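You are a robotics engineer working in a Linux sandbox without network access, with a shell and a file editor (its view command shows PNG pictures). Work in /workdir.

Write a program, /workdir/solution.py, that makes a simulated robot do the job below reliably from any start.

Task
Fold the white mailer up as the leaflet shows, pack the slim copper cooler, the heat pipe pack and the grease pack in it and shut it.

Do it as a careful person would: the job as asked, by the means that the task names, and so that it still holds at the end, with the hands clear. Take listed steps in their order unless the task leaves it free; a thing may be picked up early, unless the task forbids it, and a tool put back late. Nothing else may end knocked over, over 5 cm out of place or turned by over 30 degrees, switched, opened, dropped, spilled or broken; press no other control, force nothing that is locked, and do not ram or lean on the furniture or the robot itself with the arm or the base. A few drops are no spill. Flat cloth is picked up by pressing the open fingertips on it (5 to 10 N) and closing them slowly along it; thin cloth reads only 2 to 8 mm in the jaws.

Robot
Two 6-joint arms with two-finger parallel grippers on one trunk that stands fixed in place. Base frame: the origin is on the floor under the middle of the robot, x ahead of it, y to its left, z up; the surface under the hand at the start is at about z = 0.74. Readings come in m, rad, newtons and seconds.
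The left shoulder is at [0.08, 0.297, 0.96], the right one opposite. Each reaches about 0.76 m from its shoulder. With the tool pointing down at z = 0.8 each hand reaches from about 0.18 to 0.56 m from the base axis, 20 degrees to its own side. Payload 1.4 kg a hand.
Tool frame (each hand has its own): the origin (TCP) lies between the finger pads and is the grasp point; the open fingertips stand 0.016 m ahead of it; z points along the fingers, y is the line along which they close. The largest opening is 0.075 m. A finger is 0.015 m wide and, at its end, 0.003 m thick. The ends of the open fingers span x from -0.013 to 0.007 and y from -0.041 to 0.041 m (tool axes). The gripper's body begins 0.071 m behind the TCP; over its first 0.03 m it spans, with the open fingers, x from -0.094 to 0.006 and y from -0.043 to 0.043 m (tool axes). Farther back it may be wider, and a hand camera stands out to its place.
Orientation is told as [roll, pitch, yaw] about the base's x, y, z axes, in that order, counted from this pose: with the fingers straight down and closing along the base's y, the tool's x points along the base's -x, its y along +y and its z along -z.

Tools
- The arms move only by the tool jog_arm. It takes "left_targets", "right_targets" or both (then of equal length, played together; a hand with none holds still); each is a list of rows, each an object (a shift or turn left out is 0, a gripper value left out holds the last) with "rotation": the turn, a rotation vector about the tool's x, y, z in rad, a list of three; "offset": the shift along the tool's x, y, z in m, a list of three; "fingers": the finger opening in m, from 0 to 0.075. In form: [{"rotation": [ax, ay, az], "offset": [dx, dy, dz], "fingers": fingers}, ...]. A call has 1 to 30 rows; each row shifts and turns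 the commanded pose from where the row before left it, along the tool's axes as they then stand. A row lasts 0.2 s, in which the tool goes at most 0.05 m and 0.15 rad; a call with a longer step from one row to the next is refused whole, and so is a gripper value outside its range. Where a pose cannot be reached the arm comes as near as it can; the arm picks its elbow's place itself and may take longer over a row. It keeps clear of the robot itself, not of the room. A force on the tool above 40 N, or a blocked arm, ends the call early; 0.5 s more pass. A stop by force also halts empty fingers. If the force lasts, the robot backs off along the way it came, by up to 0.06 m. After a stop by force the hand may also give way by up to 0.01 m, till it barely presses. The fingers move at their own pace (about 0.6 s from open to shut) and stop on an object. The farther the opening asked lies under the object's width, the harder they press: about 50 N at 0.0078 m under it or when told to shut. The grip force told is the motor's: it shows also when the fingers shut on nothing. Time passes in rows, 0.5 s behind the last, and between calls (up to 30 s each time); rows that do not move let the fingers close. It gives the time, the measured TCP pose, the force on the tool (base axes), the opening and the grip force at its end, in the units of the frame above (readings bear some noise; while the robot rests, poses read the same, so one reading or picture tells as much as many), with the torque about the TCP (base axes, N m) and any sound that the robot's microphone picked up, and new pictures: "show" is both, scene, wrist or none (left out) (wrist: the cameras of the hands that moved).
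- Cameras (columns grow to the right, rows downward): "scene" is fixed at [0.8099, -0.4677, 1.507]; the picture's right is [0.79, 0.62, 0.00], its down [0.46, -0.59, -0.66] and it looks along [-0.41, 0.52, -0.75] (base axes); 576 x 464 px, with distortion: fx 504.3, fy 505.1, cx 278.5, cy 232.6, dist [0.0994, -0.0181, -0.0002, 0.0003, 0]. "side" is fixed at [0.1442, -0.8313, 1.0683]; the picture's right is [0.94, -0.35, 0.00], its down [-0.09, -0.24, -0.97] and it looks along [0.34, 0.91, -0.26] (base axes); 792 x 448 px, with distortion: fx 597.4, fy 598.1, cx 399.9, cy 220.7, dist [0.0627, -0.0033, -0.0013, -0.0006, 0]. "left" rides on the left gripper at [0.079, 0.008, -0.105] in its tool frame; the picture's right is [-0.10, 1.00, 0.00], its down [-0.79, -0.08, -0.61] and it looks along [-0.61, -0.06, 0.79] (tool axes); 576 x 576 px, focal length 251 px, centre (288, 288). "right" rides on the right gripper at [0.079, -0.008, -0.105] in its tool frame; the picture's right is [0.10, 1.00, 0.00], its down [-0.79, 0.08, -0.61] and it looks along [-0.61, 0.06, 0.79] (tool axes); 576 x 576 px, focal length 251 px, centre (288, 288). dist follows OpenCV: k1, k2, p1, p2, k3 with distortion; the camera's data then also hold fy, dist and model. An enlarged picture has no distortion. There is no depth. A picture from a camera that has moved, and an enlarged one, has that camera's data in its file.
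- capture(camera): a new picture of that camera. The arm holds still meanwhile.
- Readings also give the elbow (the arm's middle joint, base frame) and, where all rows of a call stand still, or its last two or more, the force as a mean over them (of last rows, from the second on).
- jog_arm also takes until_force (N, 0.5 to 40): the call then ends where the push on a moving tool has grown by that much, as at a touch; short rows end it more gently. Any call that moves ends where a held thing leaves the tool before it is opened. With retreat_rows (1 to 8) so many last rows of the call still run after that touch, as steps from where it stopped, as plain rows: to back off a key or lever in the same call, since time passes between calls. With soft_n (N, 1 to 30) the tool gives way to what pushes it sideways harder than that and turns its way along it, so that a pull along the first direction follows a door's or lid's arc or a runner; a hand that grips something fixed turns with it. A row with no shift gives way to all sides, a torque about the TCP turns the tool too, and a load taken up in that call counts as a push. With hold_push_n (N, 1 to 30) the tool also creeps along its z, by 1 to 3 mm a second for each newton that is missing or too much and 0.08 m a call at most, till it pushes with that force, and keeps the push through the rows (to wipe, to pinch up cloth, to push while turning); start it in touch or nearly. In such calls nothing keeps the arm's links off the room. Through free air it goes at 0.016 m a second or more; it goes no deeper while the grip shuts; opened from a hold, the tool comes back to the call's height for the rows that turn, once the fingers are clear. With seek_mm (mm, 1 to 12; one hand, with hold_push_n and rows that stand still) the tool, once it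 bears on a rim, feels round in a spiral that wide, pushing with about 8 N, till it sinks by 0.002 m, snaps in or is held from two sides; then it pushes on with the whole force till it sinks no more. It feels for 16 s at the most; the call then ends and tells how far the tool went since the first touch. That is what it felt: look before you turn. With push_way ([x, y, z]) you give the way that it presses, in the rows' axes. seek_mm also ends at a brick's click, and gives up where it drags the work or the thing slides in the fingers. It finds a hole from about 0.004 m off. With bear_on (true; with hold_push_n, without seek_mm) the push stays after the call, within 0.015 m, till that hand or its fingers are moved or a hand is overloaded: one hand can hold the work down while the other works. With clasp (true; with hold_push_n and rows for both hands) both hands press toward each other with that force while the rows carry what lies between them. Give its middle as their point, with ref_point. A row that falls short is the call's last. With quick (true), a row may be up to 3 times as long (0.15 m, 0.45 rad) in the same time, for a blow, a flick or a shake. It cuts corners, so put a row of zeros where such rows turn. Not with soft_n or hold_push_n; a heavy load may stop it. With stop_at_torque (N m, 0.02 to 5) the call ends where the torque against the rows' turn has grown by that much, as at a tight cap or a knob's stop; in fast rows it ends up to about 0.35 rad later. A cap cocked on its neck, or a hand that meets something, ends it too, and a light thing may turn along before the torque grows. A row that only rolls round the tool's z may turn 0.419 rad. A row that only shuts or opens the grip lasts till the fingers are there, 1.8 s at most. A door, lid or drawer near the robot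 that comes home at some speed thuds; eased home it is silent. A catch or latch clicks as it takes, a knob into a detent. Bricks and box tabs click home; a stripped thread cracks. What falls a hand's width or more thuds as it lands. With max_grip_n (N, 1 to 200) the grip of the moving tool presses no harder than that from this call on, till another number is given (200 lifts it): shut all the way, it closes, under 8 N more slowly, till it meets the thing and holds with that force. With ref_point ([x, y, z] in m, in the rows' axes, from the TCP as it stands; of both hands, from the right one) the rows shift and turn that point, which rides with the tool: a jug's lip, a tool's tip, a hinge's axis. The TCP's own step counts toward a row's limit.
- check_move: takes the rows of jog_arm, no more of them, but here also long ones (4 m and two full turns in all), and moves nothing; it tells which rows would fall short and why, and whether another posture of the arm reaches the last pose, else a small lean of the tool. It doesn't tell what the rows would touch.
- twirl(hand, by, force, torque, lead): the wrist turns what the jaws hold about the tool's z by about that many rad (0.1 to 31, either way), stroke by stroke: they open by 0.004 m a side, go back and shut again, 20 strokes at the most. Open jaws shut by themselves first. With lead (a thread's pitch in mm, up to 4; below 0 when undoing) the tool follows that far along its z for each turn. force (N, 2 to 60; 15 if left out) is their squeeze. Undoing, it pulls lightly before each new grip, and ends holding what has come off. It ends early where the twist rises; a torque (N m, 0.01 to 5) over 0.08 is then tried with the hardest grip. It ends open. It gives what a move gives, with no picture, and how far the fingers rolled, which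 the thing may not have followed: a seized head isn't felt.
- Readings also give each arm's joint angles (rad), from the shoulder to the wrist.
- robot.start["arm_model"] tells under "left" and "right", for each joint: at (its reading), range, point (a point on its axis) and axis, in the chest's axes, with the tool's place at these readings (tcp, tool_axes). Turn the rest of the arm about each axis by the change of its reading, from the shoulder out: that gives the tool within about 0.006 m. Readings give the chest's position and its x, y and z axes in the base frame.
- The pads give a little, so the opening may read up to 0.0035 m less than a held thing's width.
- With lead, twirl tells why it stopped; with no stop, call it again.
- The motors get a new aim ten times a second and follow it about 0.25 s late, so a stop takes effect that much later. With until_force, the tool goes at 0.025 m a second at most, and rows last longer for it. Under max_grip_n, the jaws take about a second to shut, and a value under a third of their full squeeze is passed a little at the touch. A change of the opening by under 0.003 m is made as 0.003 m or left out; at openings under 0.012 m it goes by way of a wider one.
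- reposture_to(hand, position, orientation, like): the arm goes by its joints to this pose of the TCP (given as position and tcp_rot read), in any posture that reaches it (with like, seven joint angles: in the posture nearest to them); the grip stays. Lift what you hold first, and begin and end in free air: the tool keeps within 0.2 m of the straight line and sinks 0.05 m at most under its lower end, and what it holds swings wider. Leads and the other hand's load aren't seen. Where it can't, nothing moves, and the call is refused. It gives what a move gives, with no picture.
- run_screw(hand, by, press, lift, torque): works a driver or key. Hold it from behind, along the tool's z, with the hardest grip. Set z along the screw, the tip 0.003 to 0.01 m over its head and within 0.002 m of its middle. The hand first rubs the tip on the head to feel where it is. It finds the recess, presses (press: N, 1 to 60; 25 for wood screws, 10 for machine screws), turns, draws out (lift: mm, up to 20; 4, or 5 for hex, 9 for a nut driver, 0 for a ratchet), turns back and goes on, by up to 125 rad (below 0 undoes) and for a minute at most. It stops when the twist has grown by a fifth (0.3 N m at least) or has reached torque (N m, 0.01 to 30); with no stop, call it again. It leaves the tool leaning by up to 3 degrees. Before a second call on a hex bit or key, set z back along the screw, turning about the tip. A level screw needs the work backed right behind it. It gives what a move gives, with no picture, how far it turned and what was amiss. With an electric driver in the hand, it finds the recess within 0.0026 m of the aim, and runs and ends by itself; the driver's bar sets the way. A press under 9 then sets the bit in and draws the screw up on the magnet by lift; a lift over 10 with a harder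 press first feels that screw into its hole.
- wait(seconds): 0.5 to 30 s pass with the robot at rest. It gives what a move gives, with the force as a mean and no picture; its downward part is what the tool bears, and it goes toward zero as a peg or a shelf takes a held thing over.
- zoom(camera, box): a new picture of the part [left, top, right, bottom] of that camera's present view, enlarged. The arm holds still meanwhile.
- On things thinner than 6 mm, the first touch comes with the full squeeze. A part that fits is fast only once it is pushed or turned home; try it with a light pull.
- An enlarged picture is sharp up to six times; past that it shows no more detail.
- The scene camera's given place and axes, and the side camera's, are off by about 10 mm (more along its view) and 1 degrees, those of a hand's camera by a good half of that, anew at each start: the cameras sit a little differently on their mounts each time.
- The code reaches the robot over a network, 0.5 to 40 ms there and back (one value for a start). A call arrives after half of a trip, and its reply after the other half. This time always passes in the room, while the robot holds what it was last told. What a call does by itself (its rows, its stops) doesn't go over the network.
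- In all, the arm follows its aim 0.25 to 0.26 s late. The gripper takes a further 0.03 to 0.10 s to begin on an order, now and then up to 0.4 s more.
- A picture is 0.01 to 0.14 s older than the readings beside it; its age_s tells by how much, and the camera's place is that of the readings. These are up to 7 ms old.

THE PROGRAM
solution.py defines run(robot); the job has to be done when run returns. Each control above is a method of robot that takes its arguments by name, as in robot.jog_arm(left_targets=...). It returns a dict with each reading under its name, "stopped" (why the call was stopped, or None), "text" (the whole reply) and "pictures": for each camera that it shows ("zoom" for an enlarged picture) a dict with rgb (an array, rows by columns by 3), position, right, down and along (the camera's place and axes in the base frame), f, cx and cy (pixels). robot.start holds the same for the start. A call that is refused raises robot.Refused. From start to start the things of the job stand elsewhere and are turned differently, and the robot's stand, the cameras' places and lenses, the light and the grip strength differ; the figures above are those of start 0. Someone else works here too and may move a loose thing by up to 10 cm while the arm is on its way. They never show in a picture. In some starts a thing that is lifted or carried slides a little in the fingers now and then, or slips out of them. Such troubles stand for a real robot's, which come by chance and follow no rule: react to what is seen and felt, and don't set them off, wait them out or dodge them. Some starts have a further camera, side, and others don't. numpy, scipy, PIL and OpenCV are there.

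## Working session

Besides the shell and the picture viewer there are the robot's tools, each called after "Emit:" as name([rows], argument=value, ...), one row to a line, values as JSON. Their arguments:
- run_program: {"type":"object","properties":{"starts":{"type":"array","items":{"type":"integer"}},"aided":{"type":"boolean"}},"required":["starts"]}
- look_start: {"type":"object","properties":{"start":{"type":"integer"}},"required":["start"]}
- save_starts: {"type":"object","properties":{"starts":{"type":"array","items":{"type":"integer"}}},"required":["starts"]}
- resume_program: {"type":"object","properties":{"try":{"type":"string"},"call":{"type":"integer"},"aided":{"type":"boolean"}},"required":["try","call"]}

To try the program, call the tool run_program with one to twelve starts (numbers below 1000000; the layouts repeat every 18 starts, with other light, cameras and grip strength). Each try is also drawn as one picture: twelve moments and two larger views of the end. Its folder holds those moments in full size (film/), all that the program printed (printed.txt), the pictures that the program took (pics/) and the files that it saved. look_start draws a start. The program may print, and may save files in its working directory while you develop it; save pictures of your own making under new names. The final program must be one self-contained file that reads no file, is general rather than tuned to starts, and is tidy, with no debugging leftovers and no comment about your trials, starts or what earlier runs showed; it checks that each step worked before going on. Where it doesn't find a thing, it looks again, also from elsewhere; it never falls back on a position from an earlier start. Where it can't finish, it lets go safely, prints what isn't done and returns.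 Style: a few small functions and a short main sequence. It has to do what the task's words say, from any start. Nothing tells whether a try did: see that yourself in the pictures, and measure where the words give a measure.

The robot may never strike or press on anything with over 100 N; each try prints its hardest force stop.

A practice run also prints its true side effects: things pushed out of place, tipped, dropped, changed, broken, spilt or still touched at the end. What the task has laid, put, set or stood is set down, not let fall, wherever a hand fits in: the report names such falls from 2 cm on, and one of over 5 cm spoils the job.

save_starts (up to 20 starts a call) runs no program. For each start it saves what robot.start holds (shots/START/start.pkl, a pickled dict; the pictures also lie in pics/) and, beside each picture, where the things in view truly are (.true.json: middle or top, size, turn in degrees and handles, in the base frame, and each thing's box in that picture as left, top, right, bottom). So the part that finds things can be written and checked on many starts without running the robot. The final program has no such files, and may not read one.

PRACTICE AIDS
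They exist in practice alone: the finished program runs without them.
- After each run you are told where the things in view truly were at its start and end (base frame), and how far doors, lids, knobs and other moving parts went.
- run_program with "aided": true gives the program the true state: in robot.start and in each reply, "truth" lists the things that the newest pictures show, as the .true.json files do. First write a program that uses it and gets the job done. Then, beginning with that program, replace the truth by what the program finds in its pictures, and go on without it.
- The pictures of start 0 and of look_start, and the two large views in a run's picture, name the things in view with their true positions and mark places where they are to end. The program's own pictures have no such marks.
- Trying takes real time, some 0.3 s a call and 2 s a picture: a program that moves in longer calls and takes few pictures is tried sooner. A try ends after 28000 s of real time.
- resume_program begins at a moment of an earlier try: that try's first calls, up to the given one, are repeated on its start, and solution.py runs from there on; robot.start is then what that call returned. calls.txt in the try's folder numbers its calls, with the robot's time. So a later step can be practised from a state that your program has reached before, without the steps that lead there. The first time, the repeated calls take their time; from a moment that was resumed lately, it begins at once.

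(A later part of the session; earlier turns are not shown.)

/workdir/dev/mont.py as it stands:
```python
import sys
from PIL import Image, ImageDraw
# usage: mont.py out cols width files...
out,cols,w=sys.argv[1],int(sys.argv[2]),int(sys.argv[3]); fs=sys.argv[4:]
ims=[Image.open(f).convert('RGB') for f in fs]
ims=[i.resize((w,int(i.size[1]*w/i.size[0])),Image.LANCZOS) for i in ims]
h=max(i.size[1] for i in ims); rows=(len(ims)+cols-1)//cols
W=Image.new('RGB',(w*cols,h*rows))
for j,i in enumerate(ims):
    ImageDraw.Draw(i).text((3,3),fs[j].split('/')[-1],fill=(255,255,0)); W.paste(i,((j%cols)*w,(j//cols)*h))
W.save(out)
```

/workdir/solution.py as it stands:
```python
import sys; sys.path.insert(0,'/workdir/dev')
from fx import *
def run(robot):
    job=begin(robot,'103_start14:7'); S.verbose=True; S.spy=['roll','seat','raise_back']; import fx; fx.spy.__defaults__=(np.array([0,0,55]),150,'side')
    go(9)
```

```bash
cd /workdir/dev; cat fsol.sh; echo ------; cat fx.py; echo -----; cat su.py; echo ----; cat ed.py; cat ffk.py
```

```text
#!/bin/bash
# fsol.sh mark last [code]
cat > /workdir/solution.py <<F
import sys; sys.path.insert(0,'/workdir/dev')
from fx import *
def run(robot):
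    job=begin(robot,'$1'); ${3:-pass}
    go(${2:-99})
F
cd /workdir; python -c "import solution"; [ -n "$1" ] && grep "MARK ${1#*:} " runs/${1%:*}*/out.txt -H; true
------
"""dev harness round final.py: logs, marks, truth for printing only"""
import sys,pickle,os,glob,traceback,time
import numpy as np, cv2
import final as F
from final import *
from PIL import Image
np.set_printoptions(precision=1,suppress=True,linewidth=200)
TN={'front wall':'front','back wall':'back','lid':'lid','tuck flap':'flap'}
for w,s in(('right',1),('left',-1)):
    for a,b in(('front ear','front ear'),('back ear','back ear'),('outer wall','outer'),('wall top','top'),('inner wall','inner'),('lid wing','wing')): TN[w+' '+a]=(b,s)
def sh(k): return k[0].upper()+(k[1] if k=='flap' else '') if isinstance(k,str) else ''.join(w[0] for w in k[0].split())+'+-'[k[1]<0]
def true_place(T,name='white mailer'):
    m=[t for t in T if t['name']==name]
    return np.array([-m[0]['centre'][1]*1e3,m[0]['centre'][0]*1e3,wrapped(np.radians(m[0]['yaw']+90))]) if m else None
def true_angles(T): return {TN[t['name'][13:]]:t['now'] for t in T if 'now' in t and t['name'][13:] in TN}
class S: k=0; shown={}; counts=None; job=None; pics=[]; truth=[]; spy=None; clock=0; save=True; verbose=False; force=0
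def say(*a): print(*a); sys.stdout.flush()
class Proxy:
    def __init__(s,r,n): s.r=r; s.n=n; s.start=r.start; s.Refused=r.Refused
    def __getattr__(s,k):
        f=getattr(s.r,k)
        def g(**a):
            s.n+=1; r=f(**a)
            if k=='capture':
                arm=[x for x in S.job.arms.items() if x[1].name==a['camera']]
                if arm: S.pics.append((arm[0][0],arm[0][1].joints,r['pictures'][a['camera']])); S.truth+=r.get('truth',[])
            if 'clock' in r:
                S.clock=r['clock']; S.force=max(S.force,*[np.linalg.norm(r[n+'_ft_force']) for n in('left','right')]); S.reply=r
            if r.get('heard'): say('   SOUND',r['heard'],where())
            if r.get('stopped'): say('   STOP',r['stopped'][:150],where(),r['left_ft_force'],r['right_ft_force'])
            return r
        return g
def where(): return '<'+' '.join(f'{f.name}:{f.lineno}' for f in traceback.extract_stack() if f.filename.endswith('final.py') and f.name not in('send','play','move','swing','track','wait'))+'>'
def dump(label):
    j=S.job; S.k+=1
    if S.save: pickle.dump(([(h,q,dict(p,rgb=cv2.imencode('.jpg',p['rgb'],[1,97,cv2.IMWRITE_JPEG_SAMPLING_FACTOR,cv2.IMWRITE_JPEG_SAMPLING_FACTOR_444])[1])) for h,q,p in S.pics],{h:a.error.copy() for h,a in j.arms.items()},j.mailer,j.table,S.truth,S.before),open(f'n{S.k:02d}_{label}.pkl','wb'))
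def state():
    j=S.job; A=true_angles(S.truth); p=true_place(S.truth); m=j.mailer
    if p is None: A={n:m[n] for n in NAMES[1:]}
    out=f'at {m.place*[1,1,57.3]} '+(f'err {np.r_[(m.place-p)[:2],57.3*wrapped(m.place[2]-p[2])]} ' if p is not None else '')
    out+=' '.join(f'{sh(k)}={v:.0f}/{m[k]:.0f}' for k,v in sorted(A.items(),key=lambda kv:sh(kv[0])) if abs(v-S.shown.get(k,0))>2.5 or abs(v-m[k])>8); S.shown={**S.shown,**{k:v for k,v in A.items() if abs(v-S.shown.get(k,0))>2.5}}
    return out
def logged(name,show):
    f=getattr(F,name)
    def g(*a,**k):
        import copy; S.pics=[]; S.truth=[]; S.before=copy.deepcopy(S.job.mailer)
        try: return f(*a,**k)
        finally: dump(name); say(f' n{S.k:02d} t={S.clock:.0f} {name}',show(*a,**k))
    setattr(F,name,g)
def patch():
    fit0,find0,init0,tour0,locate0=F.fit,F.find_item,F.Trouble.__init__,F.Job.tour,F.locate
    def fit(*a,**k): S.counts=fit0(*a,**k); return S.counts
    def find(item,views,*a,**k):
        r=find0(item,views,*a,**k); p=true_place(S.truth[::-1],item.name)
        say(f'   find {item.name[:6]} v{len(views)} s={r[0]:.2f}',r[1]*[1,1,57.3],'' if p is None else f'err {np.r_[(r[1]-p)[:2],28.65*wrapped(2*(r[1][2]-p[2]))]}')
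        if len(views)==1: S.pics=S.pics[-1:]; S.before=None; dump('find'); S.pics=[]; S.truth=[]
        return r
    def init(s,*a): init0(s,*a); say('   TROUBLE',str(a)[:200],where())
    def locate(m,views,*a):
        locate0(m,views,*a)
        if len(views)==2 and 'slide_into' in where() and 'inspect' not in where(): say('   slid',state(),S.counts); S.truth=[]; S.pics=[]
    F.fit,F.find_item,F.Trouble.__init__,F.locate=fit,find,init,locate
    logged('inspect',lambda *a,**k:f'{state()} c={S.counts.mean():.0f}')
    logged('survey',lambda j:f'{state()} c={np.median(S.counts):.0f} edge {j.table and j.table.edge}')
    fa0=F.is_packed
    def packed(job,item,floor):
        f=F.from_above
        def g(*a): r=f(*a); say('   tint area',round(4*r.sum())); return r
        F.from_above=g
        try: return fa0(job,item,floor)
        finally: F.from_above=f
    F.is_packed=packed
    move0=F.Hands.move
    def move(s,poses,*a,**k):
        move0(s,poses,*a,**k)
        if S.verbose:
            for h,p in poses.items():
                arm=s.arms[h]; p=p[-1]; say('    ','LR'[h>0],np.round(p.point),'e',s.here(h,p.finger).point-p.point,'F',(s.heading().T@FROM_BASE@S.reply[arm.name+'_ft_force']).round(),'w %.1f'%arm.width,'M',(s.heading().T@arm.moment).round(-1),'rot',np.degrees(turn_of(s.here(h).axes@p.axes.T)),where().split()[-1])
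        if S.spy and any(w in where() for w in S.spy): spy()
    F.Hands.move=move
def project(c,P):
    d=P-c['position']; x,y=d@c['right']/(d@c['along']),d@c['down']/(d@c['along']); return c['cx']+c['f']*x,c['cy']+c['f']*y
def spy(pt=np.array([0,10,70]),half=150,cam=None):
    j=S.job; cam=cam or getattr(S,'cam','side'); cam=cam if cam in S.start['pictures'] else 'scene'; S.k+=1; c=S.start['pictures'][cam]; H,W=c['rgb'].shape[:2]
    P=((posed(pt,j.mailer.place)+740*UP)/1e3)@FROM_BASE; u,v=project(c,P); k=c['f']*half/1e3/((P-c['position'])@c['along'])
    r=j.robot.zoom(camera=cam,box=[int(max(0,u-k)),int(max(0,v-k)),int(min(W,u+k)),int(min(H,v+k))]); Image.fromarray(r['pictures']['zoom']['rgb']).save(f'e{S.k:02d}.png')
    T=r.get('truth',[]); A=true_angles(T); p=true_place(T); ch={k:v for k,v in A.items() if abs(v-S.shown.get(k,0))>1.5}
    say(f'  >> e{S.k:02d}',' '.join(f'{sh(k)}={v:.0f}' for k,v in sorted(ch.items(),key=lambda kv:sh(kv[0]))),'|',p*[1,1,57.3] if p is not None else '',where().split()[-1]); S.shown={**S.shown,**ch}
def mark(n):
    j=S.job; r,items=j.robot,j.items; j.robot=None; j.items={k.name:v for k,v in items.items()}
    pickle.dump((j,r.n,S.start,S.shown),open(f'mark_{n}.pkl','wb')); j.robot,j.items=r,items
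    say(f'--- MARK {n} call {r.n} t {S.clock:.0f} F {S.force:.0f} cpu {time.process_time():.0f} ({F.STEPS[n][0]})'); S.force=0
def begin(robot,at=None):
    sys.stdout=open('out.txt','w'); patch(); first=0
    if at:
        run,n=at.split(':'); j,calls,S.start,S.shown=pickle.load(open(glob.glob(f"/workdir/runs/{run}/mark_{n}.pkl" if "start" in run else f"/workdir/runs/{run}*/mark_{n}.pkl")[0],'rb'))
        j.robot=Proxy(robot,calls); j.items={it:j.items[it.name] for it in ITEMS if it.name in j.items}; first=int(n)+1
    else: S.start=dict(robot.start); j=Job(Proxy(robot,0))
    pickle.dump(S.start,open('start.pkl','wb')); S.job=j; S.first=first; return j
def go(last=99):
    for n,(name,f,*a) in list(enumerate(F.STEPS))[S.first:last+1]:
        try: f(S.job,*a)
        except Exception as e:
            say('FAILED',name,repr(e)[:200],[f"{f.name}:{f.lineno}" for f in traceback.extract_tb(e.__traceback__)][1:]); return
        mark(n)
    say('DONE')
def load(path):
    start=pickle.load(open(os.path.dirname(path)+'/start.pkl','rb')); L,err,m,table,T,before=pickle.load(open(path,'rb')); arms={1:Arm('right',start),-1:Arm('left',start)}; views=[]
    for h,q,pic in L: arms[h].joints=q; arms[h].error[:]=err[h]; views.append(View(arms[h],dict(pic,rgb=cv2.imdecode(pic['rgb'],1))))
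    return m,views,table,T,before
def draw(views,m=None,name='/workdir/pics/m.png',cols=4,w=400):
    T=[]
    for v in views:
        im=np.clip(v.rgb*.85,0,255).astype('u1').copy()
        if m:
            for p in v.pixels(m.folded(EDGE_POINT+1.5*UP,EDGE_PANEL)):
                if abs(p).max()<2000: cv2.circle(im,tuple(np.round(p).astype(int).tolist()),1,(255,0,0),-1)
        T.append(cv2.resize(im,(w,w),interpolation=cv2.INTER_AREA))
    cols=min(cols,len(T)); T+=[T[0]*0]*(-len(T)%cols); Image.fromarray(np.vstack([np.hstack(T[i:i+cols]) for i in range(0,len(T),cols)])).save(name)
-----
import sys,glob,re
for d in sorted(sum([glob.glob(f'/workdir/runs/{p}*') for p in sys.argv[1:]],[])):
    L=open(d+'/out.txt').read().split('\n'); out=[]; T=0; seg=[]; cs=[]; sl=0; ar=[]
    usual={1:2,2:2,5:2}
    for l in L:
        l=re.sub(r'\s+',' ',l).replace('[ ','[').replace(' ]',']').replace('; the commanded pose is now the measured one','').strip()
        if 'slid' in l: sl+=1
        if 'tint area' in l: ar.append(l.split()[-1])
        if re.search('TROUBLE|FAILED|DONE',l) or 'STOP' in l and 'left the tool' in l or 'SOUND' in l and 'click, click' not in l: out.append('  '+(l if len(l)<200 else l[:110]+'..'+l[-80:]))
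        if ' inspect ' in l:
            seg.append(l); cs.append(int(l.split('c=')[-1])); last=l
            bad=[m for m in re.findall(r'(\S+)=(-?\d+)/(-?\d+)',l) if abs(int(m[1])-int(m[2]))>7 and m[0][0] not in 'it']
            if bad: out.append(f'  {l[:4]} off {bad}')
        if l.startswith('find'): seg.append(l)
        if 'MARK' in l:
            k=int(l.split()[2]); Fo=int(l.split(' F ')[1].split()[0]); ins=[x for x in seg if 'inspect' in x]; fi=[x for x in seg if 'find' in x]
            if k and (len(ins)>(2 if k in(1,2,5,8,9) else 1) or len(fi)>2): out+=['    '+x[:130] for x in seg]
            if Fo>27: out.append(f'  mark {k} F {Fo}')
            if k==0: out.append(f'  strokes {sl} finds {len(fi)} t {l.split(" t ")[1].split()[0]} '+[re.sub(r"\s+"," ",x) for x in L if 'survey' in x][-1][18:])
            seg=[]; T=l.split(' t ')[1].split()[0]
    A={}
    for l in L:
        if 'MARK 15' in l: break
        A.update({m[0]:m[1] for m in re.findall(r'(w[+-]|L|Fl)=(-?\d+)/',l)})
    print(d.split('/')[-1],'t',T if 'T' in dir() else '','cmin',min(cs or [0]),'tint',*ar,A); print('\n'.join(out+['    '+x[:130] for x in seg])); 
    if cs: print('  last',last[:110])
----
class Ed:
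    def __enter__(e): e.s=open('/workdir/dev/final.py').read(); return e
    def __call__(e,a,b,n=1):
        assert e.s.count(a)>=1,('missing',a[:80])
        assert n==0 or e.s.count(a)==n,(e.s.count(a),a[:80])
        e.s=e.s.replace(a,b)
    def fn(e,name,new):
        """replace a top-level function/class"""
        import re
        m=re.search(r'^(def|class) '+name+r'\b.*?(?=^\S|\Z)',e.s,re.S|re.M); assert m,name
        e.s=e.s[:m.start()]+(new.strip('\n')+'\n\n\n' if new.strip() else '')+e.s[m.end():]
    def __exit__(e,t,*a):
        if t is None:
            e.s=e.s.rstrip('\n')+'\n'; open('/workdir/dev/final.py','w').write(e.s); compile(e.s,'final','exec')
            for i,l in enumerate(e.s.split('\n')):
                if len(l)>120: print('LONG',i+1,l)
"""dry run: an ideal robot that follows its rows; no pictures"""
from fx import *
import sys
from scipy.spatial import cKDTree
st=pickle.load(open('/workdir/shots/4/start.pkl','rb'))
class R: start=st; Refused=KeyError
def gpoints(g):
    t=[0,10,22,39,51,58,70]; xm=[-5,-11,-20,-40,-60,-80,-98]; th=[2.5,5,8,12,16,18,20]; P=[]; lab=[]
    for k in(1,-1):
        for d in np.arange(0,80,4.):
            x0=np.interp(d,t,xm); T=np.interp(d,t,th)
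            for x in np.linspace(x0,7,int((7-x0)/4)+2):
                for y in(0,T*np.interp(x,[x0,max(x0+1,-10)],[.4,1])): P.append((x,k*(g/2+y),16-d)); lab.append('f%+d t%d'%(k,d))
    W=max(43,g/2+22)
    for x in np.linspace(-94,6,21):
        for y in np.linspace(-W,W,21):
            for d in(80 if abs(y)>43 else 87,100): P.append((x,y,16-d)); lab.append('rail')
    for a in range(0,360,12):
        for d in range(100,211,8): P.append((-44+29*cos(a),29*sin(a),16-d)); lab.append('cyl')
        for d in range(210,250,8): P.append((-44+42*cos(a),42*sin(a),16-d)); lab.append('wrist')
    for x in np.linspace(70,100,6):
        for y in np.linspace(-18,18,6):
            for d in(108,124,140): P.append((x,y,16-d)); lab.append('cam')
    for x in range(-15,80,5): P.append((x,0,-125)); lab.append('stalk')
    return np.array(P),lab
from functools import lru_cache
gpoints=lru_cache(None)(gpoints)
def pdist(P,poly):
    A=np.array(poly,float); B=np.roll(A,-1,0); d=B-A; v=P[:,None,:2]-A
    t=np.clip((v*d).sum(2)/(d*d).sum(1),0,1); e=np.linalg.norm(v-t[...,None]*d,axis=2).min(1)
    c=((A[:,1]>P[:,1:2])!=(B[:,1]>P[:,1:2]))&(P[:,:1]<A[:,0]+d[:,0]*(P[:,1:2]-A[:,1])/np.where(d[:,1]==0,1e-9,d[:,1]))
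    return np.hypot(np.where(c.sum(1)%2,0,e),P[:,2]-1.5)-1.5
def cloud(a,q,grip):
    p,Q=a.true(q); G,lab=gpoints(round(grip)); W=[G@Q.T+p]
    p0,_,P,A=a.chain(q); P=P+p-p0; c=P[4]+A[4]*((P[5]-P[4])@A[4]); u=A[4]*np.sign(A[4]@(P[3]-P[2])); v=np.cross(u,Q[:,2])
    H=[c+t*u+r*(v*cos(k)+Q[:,2]*sin(k)) for t in range(0,105,16) for k in range(0,360,30) for r in([33] if t<90 else [10,22,33])]
    d=unit(P[3]-P[2]); v=unit(np.cross(d,UP)); w=np.cross(d,v)
    Fo=[P[3]-t*d+36*(v*cos(k)+w*sin(k)) for t in range(-30,200,24) for k in range(0,360,30)]
    return np.vstack(W+[H,Fo]),lab+['motor']*len(H)+['arm']*len(Fo)
def clearance(j,h,q,grip,panels):
    W,lab=cloud(j.arms[h],q,grip); out={}
    for n,Q,t in zip(NAMES,*j.mailer.frames()):
        if n in panels: d=pdist((W-t)@Q,PANELS[n].outline); i=d.argmin(); out[sh(n)]=(round(d[i]),lab[i])
    d=length(np.maximum(W[:,1:]-BEAM,0)); out['BEAM']=(round(d.min()),lab[d.argmin()])
    o=j.arms[-h]; d=cKDTree(cloud(o,o.goal,o.grip)[0]).query(W)[0]; out['ARM']=(round(d.min()),lab[d.argmin()])
    return out
class Fake(Job):
    t=0; bad={}; check=None; held=0
    def send(s,aims,**o):
        c=np.max([s.arms[h].row_counts(x) for h,x in aims.items()],0); s.t+=.7+.2*c.sum()
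        for h,x in aims.items():
            a=s.arms[h]; a.rows(a.divided(x,c)); a.aim,a.grip=x[-1]; a.joints=a.goal; a.width=max(a.grip,2.2)+(20 if 'prise' in where() else 0)
        s.clicks+=1; return True
    def wait(s,t): s.t+=t
    def look(s,hands): s.t+=.5; return []
    def play(s,paths,settle,**o):
        if s.check:
            for h,p in paths.items():
                best={}
                for w in p[::-1][::2]:
                    for k,v in clearance(s,h,w.joints,max(w.grip,s.held),s.check).items(): best[k]=min(best.get(k,(999,)),v)
                best={k:v for k,v in best.items() if v[0]<(25 if k=='ARM' else 12)}
                if best: print('   ','LR'[h>0],where().split()[-1],best)
        Job.play(s,paths,settle,**o)
    def note(s,arm,pose,e):
        if e>1: k=arm.name[0]+where().split()[-1][:-1]; s.bad[k]=max(s.bad.get(k,0),round(e))
    def line(s,arm,poses,step):
        out=[]
        for pose in poses:
            g=arm.goal; arm.goal=out[-1].joints if out else g; out+=Job.line(s,arm,[pose],step); arm.goal=g; s.note(arm,pose,miss(s,arm,out[-1].joints,pose))
        return out
    def arc(s,arm,poses):
        for pose in poses: s.note(arm,pose,arm.posture(*s.target(pose))[1])
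        return Job.arc(s,arm,poses)
def miss(s,arm,q,pose):
    (p,Q),(t,T)=arm.true(q),s.target(pose); return length(np.r_[p-t,150*turn_of(Q@T.T)])
class T(Table):
    def __init__(s): s.edge=200; s.free=np.full(GRID.shape[:2],200.)
def make(x=0,y=364,a=0):
    j=Fake(R); S.job=j; j.bad={}; j.table=T(); j.work_place=np.array([x,y,np.radians(a)]); j.mailer.place[:]=j.work_place
    j.items={it:np.array([x,y,1.]) for it,(x,y) in zip(ITEMS,((300,350),(-380,480),(400,500)))}
    j.table.edge=max(200,y-76); j.table.working_place=lambda:j.work_place; return j
F.REACH_SLACK=1e9
F.survey=lambda job:None; F.locate=lambda *a:None; F.inspect=lambda job,*a,hands=HANDS:job.tour(BOX_LOOKS if job.mailer['outer',-1]>60 else BLANK_LOOKS,hands)
F.holds=lambda *a:True; F.find_item=lambda item,*a:(1,S.job.items[item]); F.seek=lambda job,item:job.items.__setitem__(item,np.array([350,430,1.])); F.is_packed=lambda *a:True
if __name__=='__main__':
    for p in sys.argv[1:]:
        j=make(*eval(p))
        for name,f,*a in F.STEPS: f(j,*a)
        print(p,round(j.t),j.bad); sys.stdout.flush()
```

```bash
cd /workdir; cp dev/final.py solution.py; python dev/mont.py pics/m.png 3 520 runs/108_start14/e2[0-5].png; grep -n "e2[0-9]\|e19" runs/108_start14/out.txt | cut -c1-200
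```

```text
42:  >> e19  | [ 10. 377.   5.] roll:1394>
44:  >> e20  | [ 10. 377.   5.] roll:1395>
46:  >> e21 i+=20 o+=87 t+=8 | [ 10. 377.   5.] roll:1396>
49:  >> e22 fe+=95 i+=73 o+=90 t+=57 | [  8. 378.   5.] roll:1398>
52:  >> e23 F=76 fe+=89 i+=110 t+=46 | [  8. 378.   5.] roll:1399>
54:  >> e24 be+=90 i+=124 t+=55 | [  7. 378.   5.] seat:1377>
56:  >> e25 i+=122 t+=52 | [  7. 377.   5.] seat:1378>
58:  >> e26 t+=46 | [  7. 377.   5.] seat:1380>
60:  >> e27 be-=88 i+=74 o+=59 t+=32 | [ 10. 373.   2.] seat:1382>
62:  >> e28 i+=76 o+=52 | [ 11. 375.   3.] seat:1384>
64:  >> e29 be-=86 fe+=112 i+=82 o+=60 t+=34 | [ 10. 375.   3.] seat:1386>
```

Emit:
run_program(starts=[0])

```text
start 0: the program ran to its end; ended at 1062 s after 1112 calls; force stops 0; side effects: none; picture: runs/109_start0/film.png
truly, at the start (base frame, m): white mailer middle [0.306, 0.029, 0.741], turned -98.0 degrees; slim copper cooler middle [0.273, 0.392, 0.748], turned -38.0 degrees; white mailer inside top [0.31, 0.028, 0.743], turned -98.0 degrees; heat pipe pack middle [0.433, -0.296, 0.748], turned 123.0 degrees; grease pack middle [0.486, 0.25, 0.748], turned -15.0 degrees; white mailer left inner wall middle [0.335, 0.228, 0.741], turned to 0.0 degrees (shut 90.0, open 0.0); white mailer left wall top middle [0.33, 0.192, 0.741], turned to 0.0 degrees (shut 90.0, open 0.0); white mailer left outer wall middle [0.325, 0.155, 0.741], turned to -0.0 degrees (shut 90.0, open 0.0); white mailer left back ear middle [0.411, 0.129, 0.741], turned to 0.0 degrees (shut 90.0, open 0.0); white mailer left front ear middle [0.235, 0.156, 0.741], turned to -0.0 degrees (shut 90.0, open 0.0); white mailer right outer wall middle [0.287, -0.097, 0.741], turned to -0.0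 degrees (shut 90.0, open 0.0); white mailer right front ear middle [0.201, -0.072, 0.741], turned to -0.0 degrees (shut 90.0, open 0.0); white mailer right wall top middle [0.282, -0.134, 0.741], turned to 0.0 degrees (shut 90.0, open 0.0); white mailer right inner wall middle [0.277, -0.171, 0.741], turned to 0.0 degrees (shut 90.0, open 0.0); white mailer right back ear middle [0.377, -0.098, 0.741], turned to 0.0 degrees (shut 90.0, open 0.0); white mailer front wall middle [0.217, 0.042, 0.741], turned to 0.0 degrees (shut 90.0, open 0.0)
truly, at the end (base frame, m): white mailer middle [0.364, -0.002, 0.741], turned -91.0 degrees; slim copper cooler middle [0.361, -0.004, 0.751], turned -90.0 degrees; white mailer inside top [0.368, -0.002, 0.743], turned -91.0 degrees; heat pipe pack middle [0.356, -0.006, 0.767], turned -90.0 degrees; grease pack middle [0.351, 0.002, 0.783], turned -90.0 degrees; white mailer right wall top middle [0.362, -0.092, 0.809], turned to 92.9 degrees (shut 90.0, open 0.0); white mailer left wall top middle [0.365, 0.089, 0.809], turned to 93.1 degrees (shut 90.0, open 0.0); white mailer right lid wing middle [0.364, -0.084, 0.782], turned to 89.1 degrees (shut 90.0, open 0.0); white mailer left front ear middle [0.333, 0.089, 0.774], turned to 89.5 degrees (shut 90.0, open 0.0); white mailer right front ear middle [0.331, -0.091, 0.774], turned to 89.5 degrees (shut 90.0, open 0.0); white mailer left lid wing middle [0.366, 0.08, 0.782], turned to 91.7 degrees (shut 90.0, open 0.0); white mailer right outer wall middle [0.362, -0.095, 0.776], turned to 89.6 degrees (shut 90.0, open 0.0); white mailer left outer wall middle [0.365, 0.092, 0.776], turned to 89.6 degrees (shut 90.0, open 0.0); white mailer right inner wall middle [0.363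, -0.088, 0.776], turned to 86.5 degrees (shut 90.0, open 0.0); white mailer left inner wall middle [0.365, 0.085, 0.776], turned to 86.3 degrees (shut 90.0, open 0.0); white mailer lid middle [0.364, -0.002, 0.807], turned to 91.5 degrees (shut 90.0, open 0.0)
truly, parts that move: white mailer left inner wall turns from 90 (shut) to 0 (open) degrees: 0 at the start, 0 to 107.4 on the way, 86.3 at the end; white mailer left wall top turns from 90 (shut) to 0 (open) degrees: 0 at the start, -0.1 to 99.6 on the way, 93.1 at the end; white mailer left outer wall turns from 90 (shut) to 0 (open) degrees: -0 at the start, -0.2 to 90.4 on the way, 89.6 at the end; white mailer left back ear turns from 90 (shut) to 0 (open) degrees: 0 at the start, 0 to 157.6 on the way, 89.5 at the end; white mailer left front ear turns from 90 (shut) to 0 (open) degrees: -0 at the start, -31.2 to 146.7 on the way, 89.5 at the end; white mailer right outer wall turns from 90 (shut) to 0 (open) degrees: -0 at the start, -0.1 to 90.4 on the way, 89.6 at the end; white mailer right front ear turns from 90 (shut) to 0 (open) degrees: -0 at the start, -31.2 to 150.5 on the way, 89.5 at the end; white mailer right wall top turns from 90 (shut) to 0 (open) degrees: 0 at the start, -0.1 to 94 on the way, 92.9 at the end
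```

View /workdir/pics/m.png

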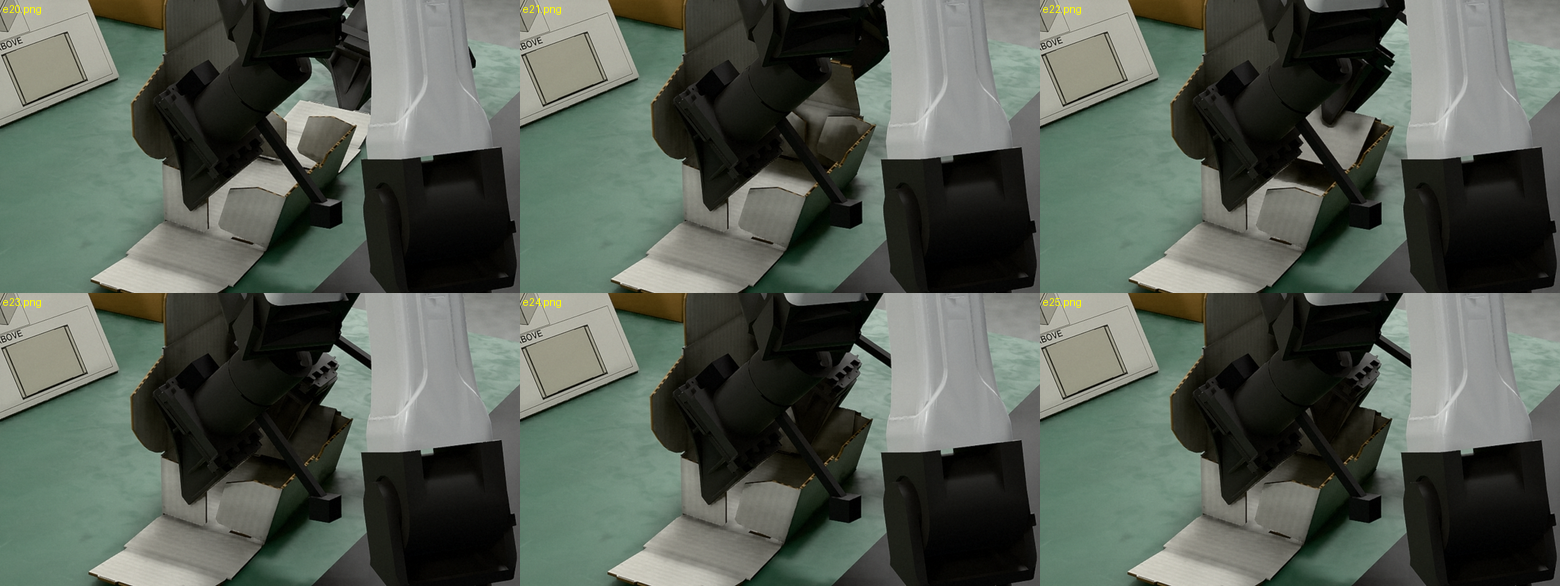

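```bash
cd /workdir; cp dev/final.py dev/old/final_109.py; cat runs/109_start0/printed.txt | head; sed -n 18,56p runs/108_start14/out.txt | cut -c1-190
```

```text
     R [90. 48. 45.] e [ 4.3 -4.3 -3.7] F [-3.  5.  2.] w 2.2 M [-400.   30.   80.] rot [-1.5  0.5 -0.3] raise_back_wall:1335>
  >> e09 B=58 | [ 20. 368.   0.] raise_back_wall:1335>
     L [-90.  39.  87.] e [-0.3  0.5 -0.1] F [-5. -9. -1.] w 25.9 M [190.  -0.  80.] rot [ 0.1 -0.1 -0.1] raise_back_wall:1326>
  >> e10  | [ 20. 368.   0.] raise_back_wall:1326>
     L [-90.  48.  43.] e [ 0.3 -1.  -3.2] F [1. 1. 2.] w 25.9 M [-150.   20.  -90.] rot [ 0.1 -0.3 -0.1] raise_back_wall:1327>
  >> e11  | [ 20. 368.   0.] raise_back_wall:1327>
     L [-90.  48.  43.] e [ 0.7 -1.4 -3.9] F [-1. -1.  3.] w 2.2 M [ 80. 230. -60.] rot [-0.2 -0.6 -0.7] pinch:1299>
  >> e12  | [ 19. 368.   0.] pinch:1299>
     R [90. 48. 45.] e [12.9 -4.1 -4.4] F [ 7. -3.  4.] w 2.2 M [-650.  140.   80.] rot [-1.7 -1.1 -1.1] raise_back_wall:1331>
     L [-90.  48.  43.] e [11.2 -4.6 -3.7] F [6. 3. 7.] w 2.2 M [450.  90.  50.] rot [-0.7 -1.4 -1.3] raise_back_wall:1331>
  >> e13 be+=92 be-=88 | [ 16. 371.   1.] raise_back_wall:1331>
     R [90. 48. 45.] e [ 9.9 -3.7 -3.1] F [ 6. -2.  1.] w 2.2 M [-510. -190. -140.] rot [-1.5 -0.6 -1. ] raise_back_wall:1331>
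     L [-90.  48.  43.] e [ 7.8 -3.6 -4.2] F [6. 1. 7.] w 2.2 M [ 320. -180.    0.] rot [-0.6 -1.  -1. ] raise_back_wall:1331>
  >> e14  | [ 14. 371.   0.] raise_back_wall:1331>
     R [90. 16. 83.] e [1.8 3.3 2.2] F [-4.  8. -2.] w 25.9 M [ 50. 160. 140.] rot [ 0.3  0.2 -0.2] raise_back_wall:1334>
     L [-90.  48.  43.] e [ 9.5 -4.2 -4.2] F [3. 2. 8.] w 2.2 M [-80. 130. -90.] rot [-0.7 -1.2 -1.1] raise_back_wall:1334>
  >> e15  | [ 14. 371.   0.] raise_back_wall:1334>
     L [-90.  28.  34.] e [ 3.5 -5.7 -4.3] F [4. 3. 0.] w 2.2 M [-220.   70.  -90.] rot [-1.2 -0.7 -0.6] raise_back_wall:1335>
  >> e16 B=88 be-=85 | [ 10. 376.   5.] raise_back_wall:1335>
     L [-90.  28.  34.] e [ 2.2 -7.1 -6.8] F [ 0. -1. 12.] w 2.2 M [ 60. 120. -50.] rot [-1.1 -0.6 -0.7] raise_back_wall:1338>
  >> e17  | [ 10. 376.   5.] raise_back_wall:1338>
     R [ 93. 390. 105.] e [1.  2.8 3.4] F [-1. -0. -4.] w 25.9 M [120.  80. -50.] rot [ 0.4  0.3 -0.3] rise:814>
 n18 t=636 inspect at [  8.6 377.1   4.3] err [-1.4  1.1 -0.7]  c=88
     R [250.  -8.  10.] e [2.8 1.3 0. ] F [ 4.  4. -4.] w 0.0 M [-100.  -30.   80.] rot [ 0.4 -0.2 -0.2] roll:1394>
  >> e19  | [ 10. 377.   5.] roll:1394>
     R [228.  -8.   4.] e [ 1.8 -1.8  1.5] F [ 5.  5. -5.] w 0.0 M [ -70. -110.   90.] rot [-0.6  0.4 -0.3] roll:1395>
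  >> e20  | [ 10. 377.   5.] roll:1395>
     R [ 76.  -8. 124.] e [ 2.  -1.6  0.7] F [3. 1. 5.] w 70.2 M [-50.  70. 160.] rot [-1.1  0.4  0.1] roll:1396>
  >> e21 i+=20 o+=87 t+=8 | [ 10. 377.   5.] roll:1396>
   STOP stopped in row 13 (right hand): the held thing left the tool; the commanded pose is now the measured one <fold_side:1434 work_at:1157 action:1425 roll:1398> [-0.6, 1.0, 2.7] [0.0, -1
     R [72. -8. 52.] e [-2.2  2.7  8. ] F [ 2. -1. 11.] w 27.7 M [-260.  190.  -30.] rot [0.3 2.1 0.1] roll:1398>
  >> e22 fe+=95 i+=73 o+=90 t+=57 | [  8. 378.   5.] roll:1398>
   STOP stopped in row 9 (right hand): the held thing left the tool; the commanded pose is now the measured one <fold_side:1434 work_at:1157 action:1425 roll:1399> [-2.2, 1.6, 2.2] [0.2, 0.8
     R [64. -8. 11.] e [-2.8  8.4 13. ] F [ 4.  0. 12.] w 30.2 M [-200.   30.   90.] rot [ 1.9  0.8 -0.2] roll:1399>
  >> e23 F=76 fe+=89 i+=110 t+=46 | [  8. 378.   5.] roll:1399>
     R [90. -8. 10.] e [-0.1  9.3 12. ] F [-1.  3.  2.] w 8.3 M [ -60. -120.    0.] rot [ 2.4 -0.1  0. ] seat:1377>
  >> e24 be+=90 i+=124 t+=55 | [  7. 378.   5.] seat:1377>
     R [90. -8. 10.] e [-2.1  9.4 12.1] F [-2.  2.  2.] w 12.2 M [-90. -20.  40.] rot [2.4 0.5 0.2] seat:1378>
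  >> e25 i+=122 t+=52 | [  7. 377.   5.] seat:1378>
```

```bash
cd /workdir; sed -n 56,80p runs/108_start14/out.txt | cut -c1-190; echo; grep -A14 "inspect" runs/107_start14/out.txt | cut -c1-170 | head -34; grep -h "inspect" runs/103_start14/out.txt | cut -c1-150 | head -12
```

```text
  >> e25 i+=122 t+=52 | [  7. 377.   5.] seat:1378>
     R [90. -8.  6.] e [-5.9  4.4 -3.8] F [-2.  1. 17.] w 21.2 M [-310. -170. -130.] rot [0.8 1.4 0.6] seat:1380>
  >> e26 t+=46 | [  7. 377.   5.] seat:1380>
     R [ 90. -43.  88.] e [ 1.2  0.2 -0.7] F [ 2.  2. -4.] w 25.6 M [ 80. 110. 120.] rot [ 0.1 -0.1 -0.2] seat:1382>
  >> e27 be-=88 i+=74 o+=59 t+=32 | [ 10. 373.   2.] seat:1382>
     R [ 87 -20  85] e [ 0.3 -1.3 -0.1] F [ 0. -2. -4.] w 0.0 M [180. -20.  70.] rot [-0.4 -0.3  0.1] seat:1384>
  >> e28 i+=76 o+=52 | [ 11. 375.   3.] seat:1384>
     R [ 87 -20  72] e [-7.  -4.3 -3.8] F [-3. -1. 23.] w 0.0 M [ -60. -140.  -10.] rot [-1.1  1.8  1.1] seat:1386>
  >> e29 be-=86 fe+=112 i+=82 o+=60 t+=34 | [ 10. 375.   3.] seat:1386>
     R [ 87 -20  90] e [-0.3 -0.6 -1.8] F [-0.  1. -4.] w 0.0 M [100. 180. -10.] rot [-0.  -0.1  0.3] seat:1387>
  >> e30 fe+=88 i+=73 o+=52 t+=32 | [ 11. 377.   4.] seat:1387>
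     R [90. -8. 10.] e [ 4.7 -7.6 -3.1] F [ 3. -7.  3.] w 40.0 M [ -90. -180. -160.] rot [-1.1 -1.6  0.5] straddle:1406>
     R [90. -8. 10.] e [ 1.3 -4.  -2.1] F [ 5. -8.  4.] w 2.2 M [100. 340. -10.] rot [-0.6 -0.5  0.6] seat:1377>
  >> e31 F=89 fe+=91 i+=126 o+=12 t+=51 | [ 10. 378.   5.] seat:1377>
     R [90. -8. 10.] e [ 1.2 -4.4 -2.5] F [ 3. -8.  6.] w 2.9 M [ 80.  50. -90.] rot [-0.8 -0.4  0.7] seat:1378>
  >> e32  | [ 10. 378.   5.] seat:1378>
     R [90. -8.  6.] e [ 1.6 -5.5 -3.9] F [-2. -1. 18.] w 2.9 M [ -50. -120.  -20.] rot [-1.1 -0.5  0.9] seat:1380>
  >> e33 F=92 i+=128 o+=10 | [ 10. 378.   5.] seat:1380>
     R [ 90. -43.  88.] e [-1.1 -0.9 -1.3] F [ 3.  3. -4.] w 26.3 M [ 20. 110. 150.] rot [-0.  -0.1  0. ] seat:1382>
  >> e34 B=89 be-=82 fe+=88 i+=75 | [ 13. 383.   7.] seat:1382>
     R [ 87 -20  85] e [ 0.   0.4 -0.5] F [-0. -1. -4.] w 0.0 M [160. -40.  50.] rot [-0.  -0.1  0. ] seat:1384>
  >> e35 o+=16 | [ 12. 383.   7.] seat:1384>
     R [ 87 -20  72] e [ 13.  -36.7 -39.8] F [-3.  0.  5.] w 0.0 M [   0. -110.  -80.] rot [-8.5 -2.4  0.6] seat:1386>
  >> e36 F=60 fe+=61 | [ 14. 384.   8.] seat:1386>
     R [ 87 -20  90] e [-1.2  1.4 -2.6] F [-1.  0. -4.] w 0.0 M [ 60. 190. -10.] rot [-0.   0.2  0.1] seat:1387>

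 n01 t=633 inspect at [  8.1 372.5   0.7] err [-0.9 -1.5 -0.3] B=84/83 be-=89/93 c=106
     R [250.  -8.  10.] e [2.3 1.8 1.2] F [ 1. -0.  4.] w 0.0 M [-70. -40.  50.] rot [ 0.2 -0.1 -0.2] roll:1394>
  >> e02  | [  9. 374.   1.] roll:1394>
     R [228.  -8.   4.] e [ 2.7 -1.9  2.3] F [ 5.  5. -5.] w 0.0 M [-110. -100.   60.] rot [-0.8  0.5 -0.3] roll:1395>
  >> e03  | [  9. 374.   1.] roll:1395>
     R [ 76.  -8. 124.] e [ 2.8 -1.9  0.2] F [3. 0. 5.] w 70.2 M [-110.   60.  150.] rot [-1.   0.3  0.1] roll:1396>
  >> e04 i+=20 o+=87 t+=7 | [ 10. 375.   1.] roll:1396>
     R [72. -8. 52.] e [-2.8  3.6 14.1] F [ 5. -3.  3.] w 28.4 M [  0. 320.  30.] rot [0.7 2.6 0.3] roll:1398>
  >> e05 be+=112 fe+=100 i+=52 o+=92 t+=61 | [  8. 376.   1.] roll:1398>
   STOP stopped in row 9 (right hand): the held thing left the tool; the commanded pose is now the measured one <fold_side:1434 work_at:1157 action:1425 roll:1399> [-1.3,
     R [64. -8. 11.] e [-1.5 11.6 15.7] F [ 3.  1. 14.] w 30.2 M [-220.  -30.  170.] rot [ 2.5  1.  -0.4] roll:1399>
  >> e06 be+=91 fe+=89 i+=108 o+=89 t+=46 | [  7. 376.   1.] roll:1399>
     R [90. -8. 10.] e [-0.6 13.  14.5] F [-3.  4.  2.] w 7.9 M [-220. -400.   10.] rot [3.4 0.2 0.3] seat:1377>
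  >> e07 i+=124 t+=56 | [  7. 376.   1.] seat:1377>
     R [90. -8. 10.] e [-2.2 12.9 14.5] F [-2.  3.  3.] w 13.0 M [-50. -40.   0.] rot [3.3 0.7 0.3] seat:1378>
--
 n14 t=696 inspect at [  0.1 394.1   7.8] err [-1.9  2.1  0.8] F=83/82 be+=84/87 be-=85/83 fe-=76/86 i+=72/60 t+=31/83 c=88
     R [90. 46. 87.] e [ 1.8 -3.4 -6. ] F [ 0.  2. -3.] w 26.6 M [-170.    0.  120.] rot [-0.7 -0.3 -0. ] raise_back_wall:1326>
     R [90. 63. 45.] e [-0.4  2.  -2.2] F [-3.  6. -1.] w 26.6 M [ 180.   50. -120.] rot [ 0.3  0.2 -0.2] raise_back_wall:1327>
     R [90. 63. 45.] e [ 1.3  0.6 -3.4] F [ 1. -5.  4.] w 2.2 M [ -70.  -90. -170.] rot [-0.1 -0.  -0.1] pinch:1299>
     R [90. 48. 45.] e [-1.1  3.   7.6] F [-1.  4. 11.] w 2.2 M [-810.  110.   60.] rot [ 0.7  1.1 -0.4] raise_back_wall:1335>
     L [-90.  36.  87.] e [-0.5  0.3 -1.4] F [ 4.  5. -2.] w 25.9 M [-170.  -20.   30.] rot [-0.   0.2 -0.2] raise_back_wall:1326>
     L [-90.  48.  44.] e [-6.4 -9.   9.4] F [ -8. -12.  16.] w 26.6 M [ 70. 190.  30.] rot [-1.7  1.7 -0.8] raise_back_wall:1327>
     L [-90.  48.  44.] e [ 5.2 -9.  10.5] F [ 2. -2.  8.] w 0.0 M [-110.  200.  -20.] rot [-2.1 -1.1 -1.8] pinch:1299>
   TROUBLE ('the jaws missed the card',) <fold_side:1434 work_at:1157 action:1421 steady_for:1412 raise_back_wall:1328 pinch:1301>
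     R [ 81. 458.  52.] e [0.7 0.8 0.9] F [ 2. -2. -1.] w 22.0 M [ -70. -100.  160.] rot [ 0.1  0.2 -0.4] withdraw:831>
     L [-89. 422.  54.] e [ 1.6 -2.5  0.3] F [-1. -3. -2.] w 0.0 M [160. -70.  50.] rot [-0.3 -0.  -0.8] withdraw:831>
     R [ 88. 412. 113.] e [ 0.6  0.  -5.9] F [-3.  7. -1.] w 22.0 M [ 70. 120. 140.] rot [-0.5  0.1 -0.2] withdraw:834>
     L [-89. 405. 130.] e [ 0.1 -1.7 -4.9] F [-2.  0. -3.] w 0.0 M [100. -70. -80.] rot [-0.9  0.1 -0.2] withdraw:834>
 n15 t=736 inspect at [-26.4 337.4 -10.4] err [ -3.4 -13.6  -0.4] be-=92/92 fe-=76/86 i+=71/60 i-=10/24 o+=49/75 t+=31/83 c=84
   TROUBLE ('the mailer is out of reach',) <fold_side:1434 work_at:1162 slide_into_place:985 stroke_toward:966>
FAILED fold the back wall and the right side Trouble('the mailer is out of reach') ['fold_side:1434', 'work_at:1162', 'slide_into_place:985', 'stroke_toward:966']
 n03 t=165 inspect at [  3.5 368.2   1.2] err [-1.5 -1.8  0.2]  c=177
 n04 t=196 inspect at [  4.7 367.    2.1] err [-1.3 -2.   0.1] be+=12/12 c=176
 n05 t=231 inspect at [  5.1 368.    2.1] err [-0.9 -1.   0.1] be+=92/93 c=182
 n06 t=262 inspect at [  6.1 368.4   0.9] err [-0.9 -1.6 -0.1] be-=12/13 c=181
 n07 t=297 inspect at [  6.1 368.7   0.9] err [-0.9 -1.3 -0.1] be-=92/92 c=190
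 n08 t=328 inspect at [  7.2 367.7   1.3] err [-0.8 -1.3  0.3] i+=10/10 c=187
 n09 t=360 inspect at [  6.  365.7   0.7] err [-1.  -1.3 -0.3] i-=10/10 c=182
 n10 t=398 inspect at [  7.5 365.6  -0.2] err [-0.5 -1.4 -0.2]  c=183
 n11 t=434 inspect at [  9.1 365.1  -0.2] err [-0.9 -0.9 -0.2] F=3/2 c=183
 n12 t=471 inspect at [  9.6 364.   -0.6] err [-0.4 -1.   0.4] F=16/15 c=172
 n13 t=513 inspect at [ 10.  365.5   0.4] err [-1.  -1.5  0.4] F=92/92 fe+=-37/-36 fe-=-37/-36 c=158
 n14 t=550 inspect at [  9.9 365.7   0.5] err [-1.1 -1.3 -0.5] F=85/85 fe+=88/87 c=158
```

```bash
cd /workdir; grep -l "t+=.*o+=\|o+=.*t+=" runs/*/out.txt | tail -30 | tr '\n' ' '; echo; for f in $(ls -d runs/0[6-9]*/ | tail -45); do grep -H ">> e.*t[+-]=" $f/out.txt 2>/dev/null | head -8 | cut -c6-150; done | tail -70
```

```text
runs/048_start4/out.txt runs/049_start4/out.txt runs/050_start4/out.txt runs/051_start4/out.txt runs/053_start4/out.txt runs/054_start4/out.txt runs/074_start4/out.txt runs/080_start2/out.txt runs/080_start3/out.txt runs/090_start3/out.txt runs/091_start3/out.txt runs/091_start4/out.txt runs/095_start11/out.txt runs/096_start11/out.txt runs/096_start3/out.txt runs/096_start4/out.txt runs/096_start7/out.txt runs/096_start9/out.txt runs/103_start13/out.txt runs/103_start14/out.txt runs/103_start17/out.txt runs/103_start5/out.txt runs/107_start14/out.txt runs/108_start14/out.txt 
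075_start4//out.txt:  >> e01 B=89 F=89 Fl=58 L=-41 t-=94 | [  7. 377.  -2.]
086_start4//out.txt:  >> e01 B=89 F=89 Fl=58 L=-41 t-=95 | [  7. 377.  -2.]
086_start4//out.txt:  >> e26 B=91 Fl=88 L=92 t-=94 w+=89 w-=89 | [  7. 377.  -2.]
092_start4//out.txt:  >> e12 Fl=104 t-=94 | [ -6. 375.   1.] action:1506>
093_start4//out.txt:  >> e02 B=91 Fl=146 L=20 be-=90 i-=85 t-=95 w-=78 | [ -6. 375.   1.] work_at:1132>
093_start4//out.txt:  >> e03 Fl=132 L=15 t-=93 w-=96 | [ -6. 373.   0.] withdraw:814>
093_start4//out.txt:  >> e06 i-=89 t-=90 | [-76. 340.   0.] withdraw:817>
```

```bash
cd /workdir; grep -H "roll:\|seat:" runs/096*/out.txt runs/103*/out.txt 2>/dev/null | grep -v ">>" | cut -c6-170 | head -60
```

```text
096_start11/out.txt:   SOUND click, click <fold_side:1434 work_at:1155 action:1428 seat:1380>
096_start11/out.txt:   SOUND click, click <fold_side:1434 work_at:1155 action:1428 seat:1380>
096_start3/out.txt:   SOUND click, click <fold_side:1434 work_at:1155 action:1428 seat:1380>
096_start3/out.txt:   SOUND click, click <fold_side:1434 work_at:1155 action:1428 seat:1380>
096_start4/out.txt:   SOUND click, click <fold_side:1434 work_at:1155 action:1428 seat:1380>
096_start4/out.txt:   SOUND click, click <fold_side:1434 work_at:1155 action:1428 seat:1380>
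096_start7/out.txt:   SOUND click, click <fold_side:1434 work_at:1155 action:1428 seat:1380>
096_start7/out.txt:   SOUND click, click <fold_side:1434 work_at:1155 action:1428 seat:1380>
096_start9/out.txt:   SOUND click, click <fold_side:1434 work_at:1155 action:1428 seat:1380>
096_start9/out.txt:   SOUND click, click <fold_side:1434 work_at:1155 action:1428 seat:1380>
103_start13/out.txt:   SOUND click, click <fold_side:1434 work_at:1155 action:1428 seat:1380>
103_start13/out.txt:   SOUND click, click <fold_side:1434 work_at:1155 action:1428 seat:1380>
103_start14/out.txt:   STOP stopped in row 9 (right hand): the held thing left the tool; the commanded pose is now the measured one <fold_side:1434 work_at:1155 acti
103_start17/out.txt:   SOUND click, click <fold_side:1434 work_at:1155 action:1428 seat:1380>
103_start17/out.txt:   SOUND click, click <fold_side:1434 work_at:1155 action:1428 seat:1380>
103_start5/out.txt:   SOUND click, click <fold_side:1434 work_at:1155 action:1428 seat:1380>
103_start5/out.txt:   SOUND click, click <fold_side:1434 work_at:1155 action:1428 seat:1386>
```

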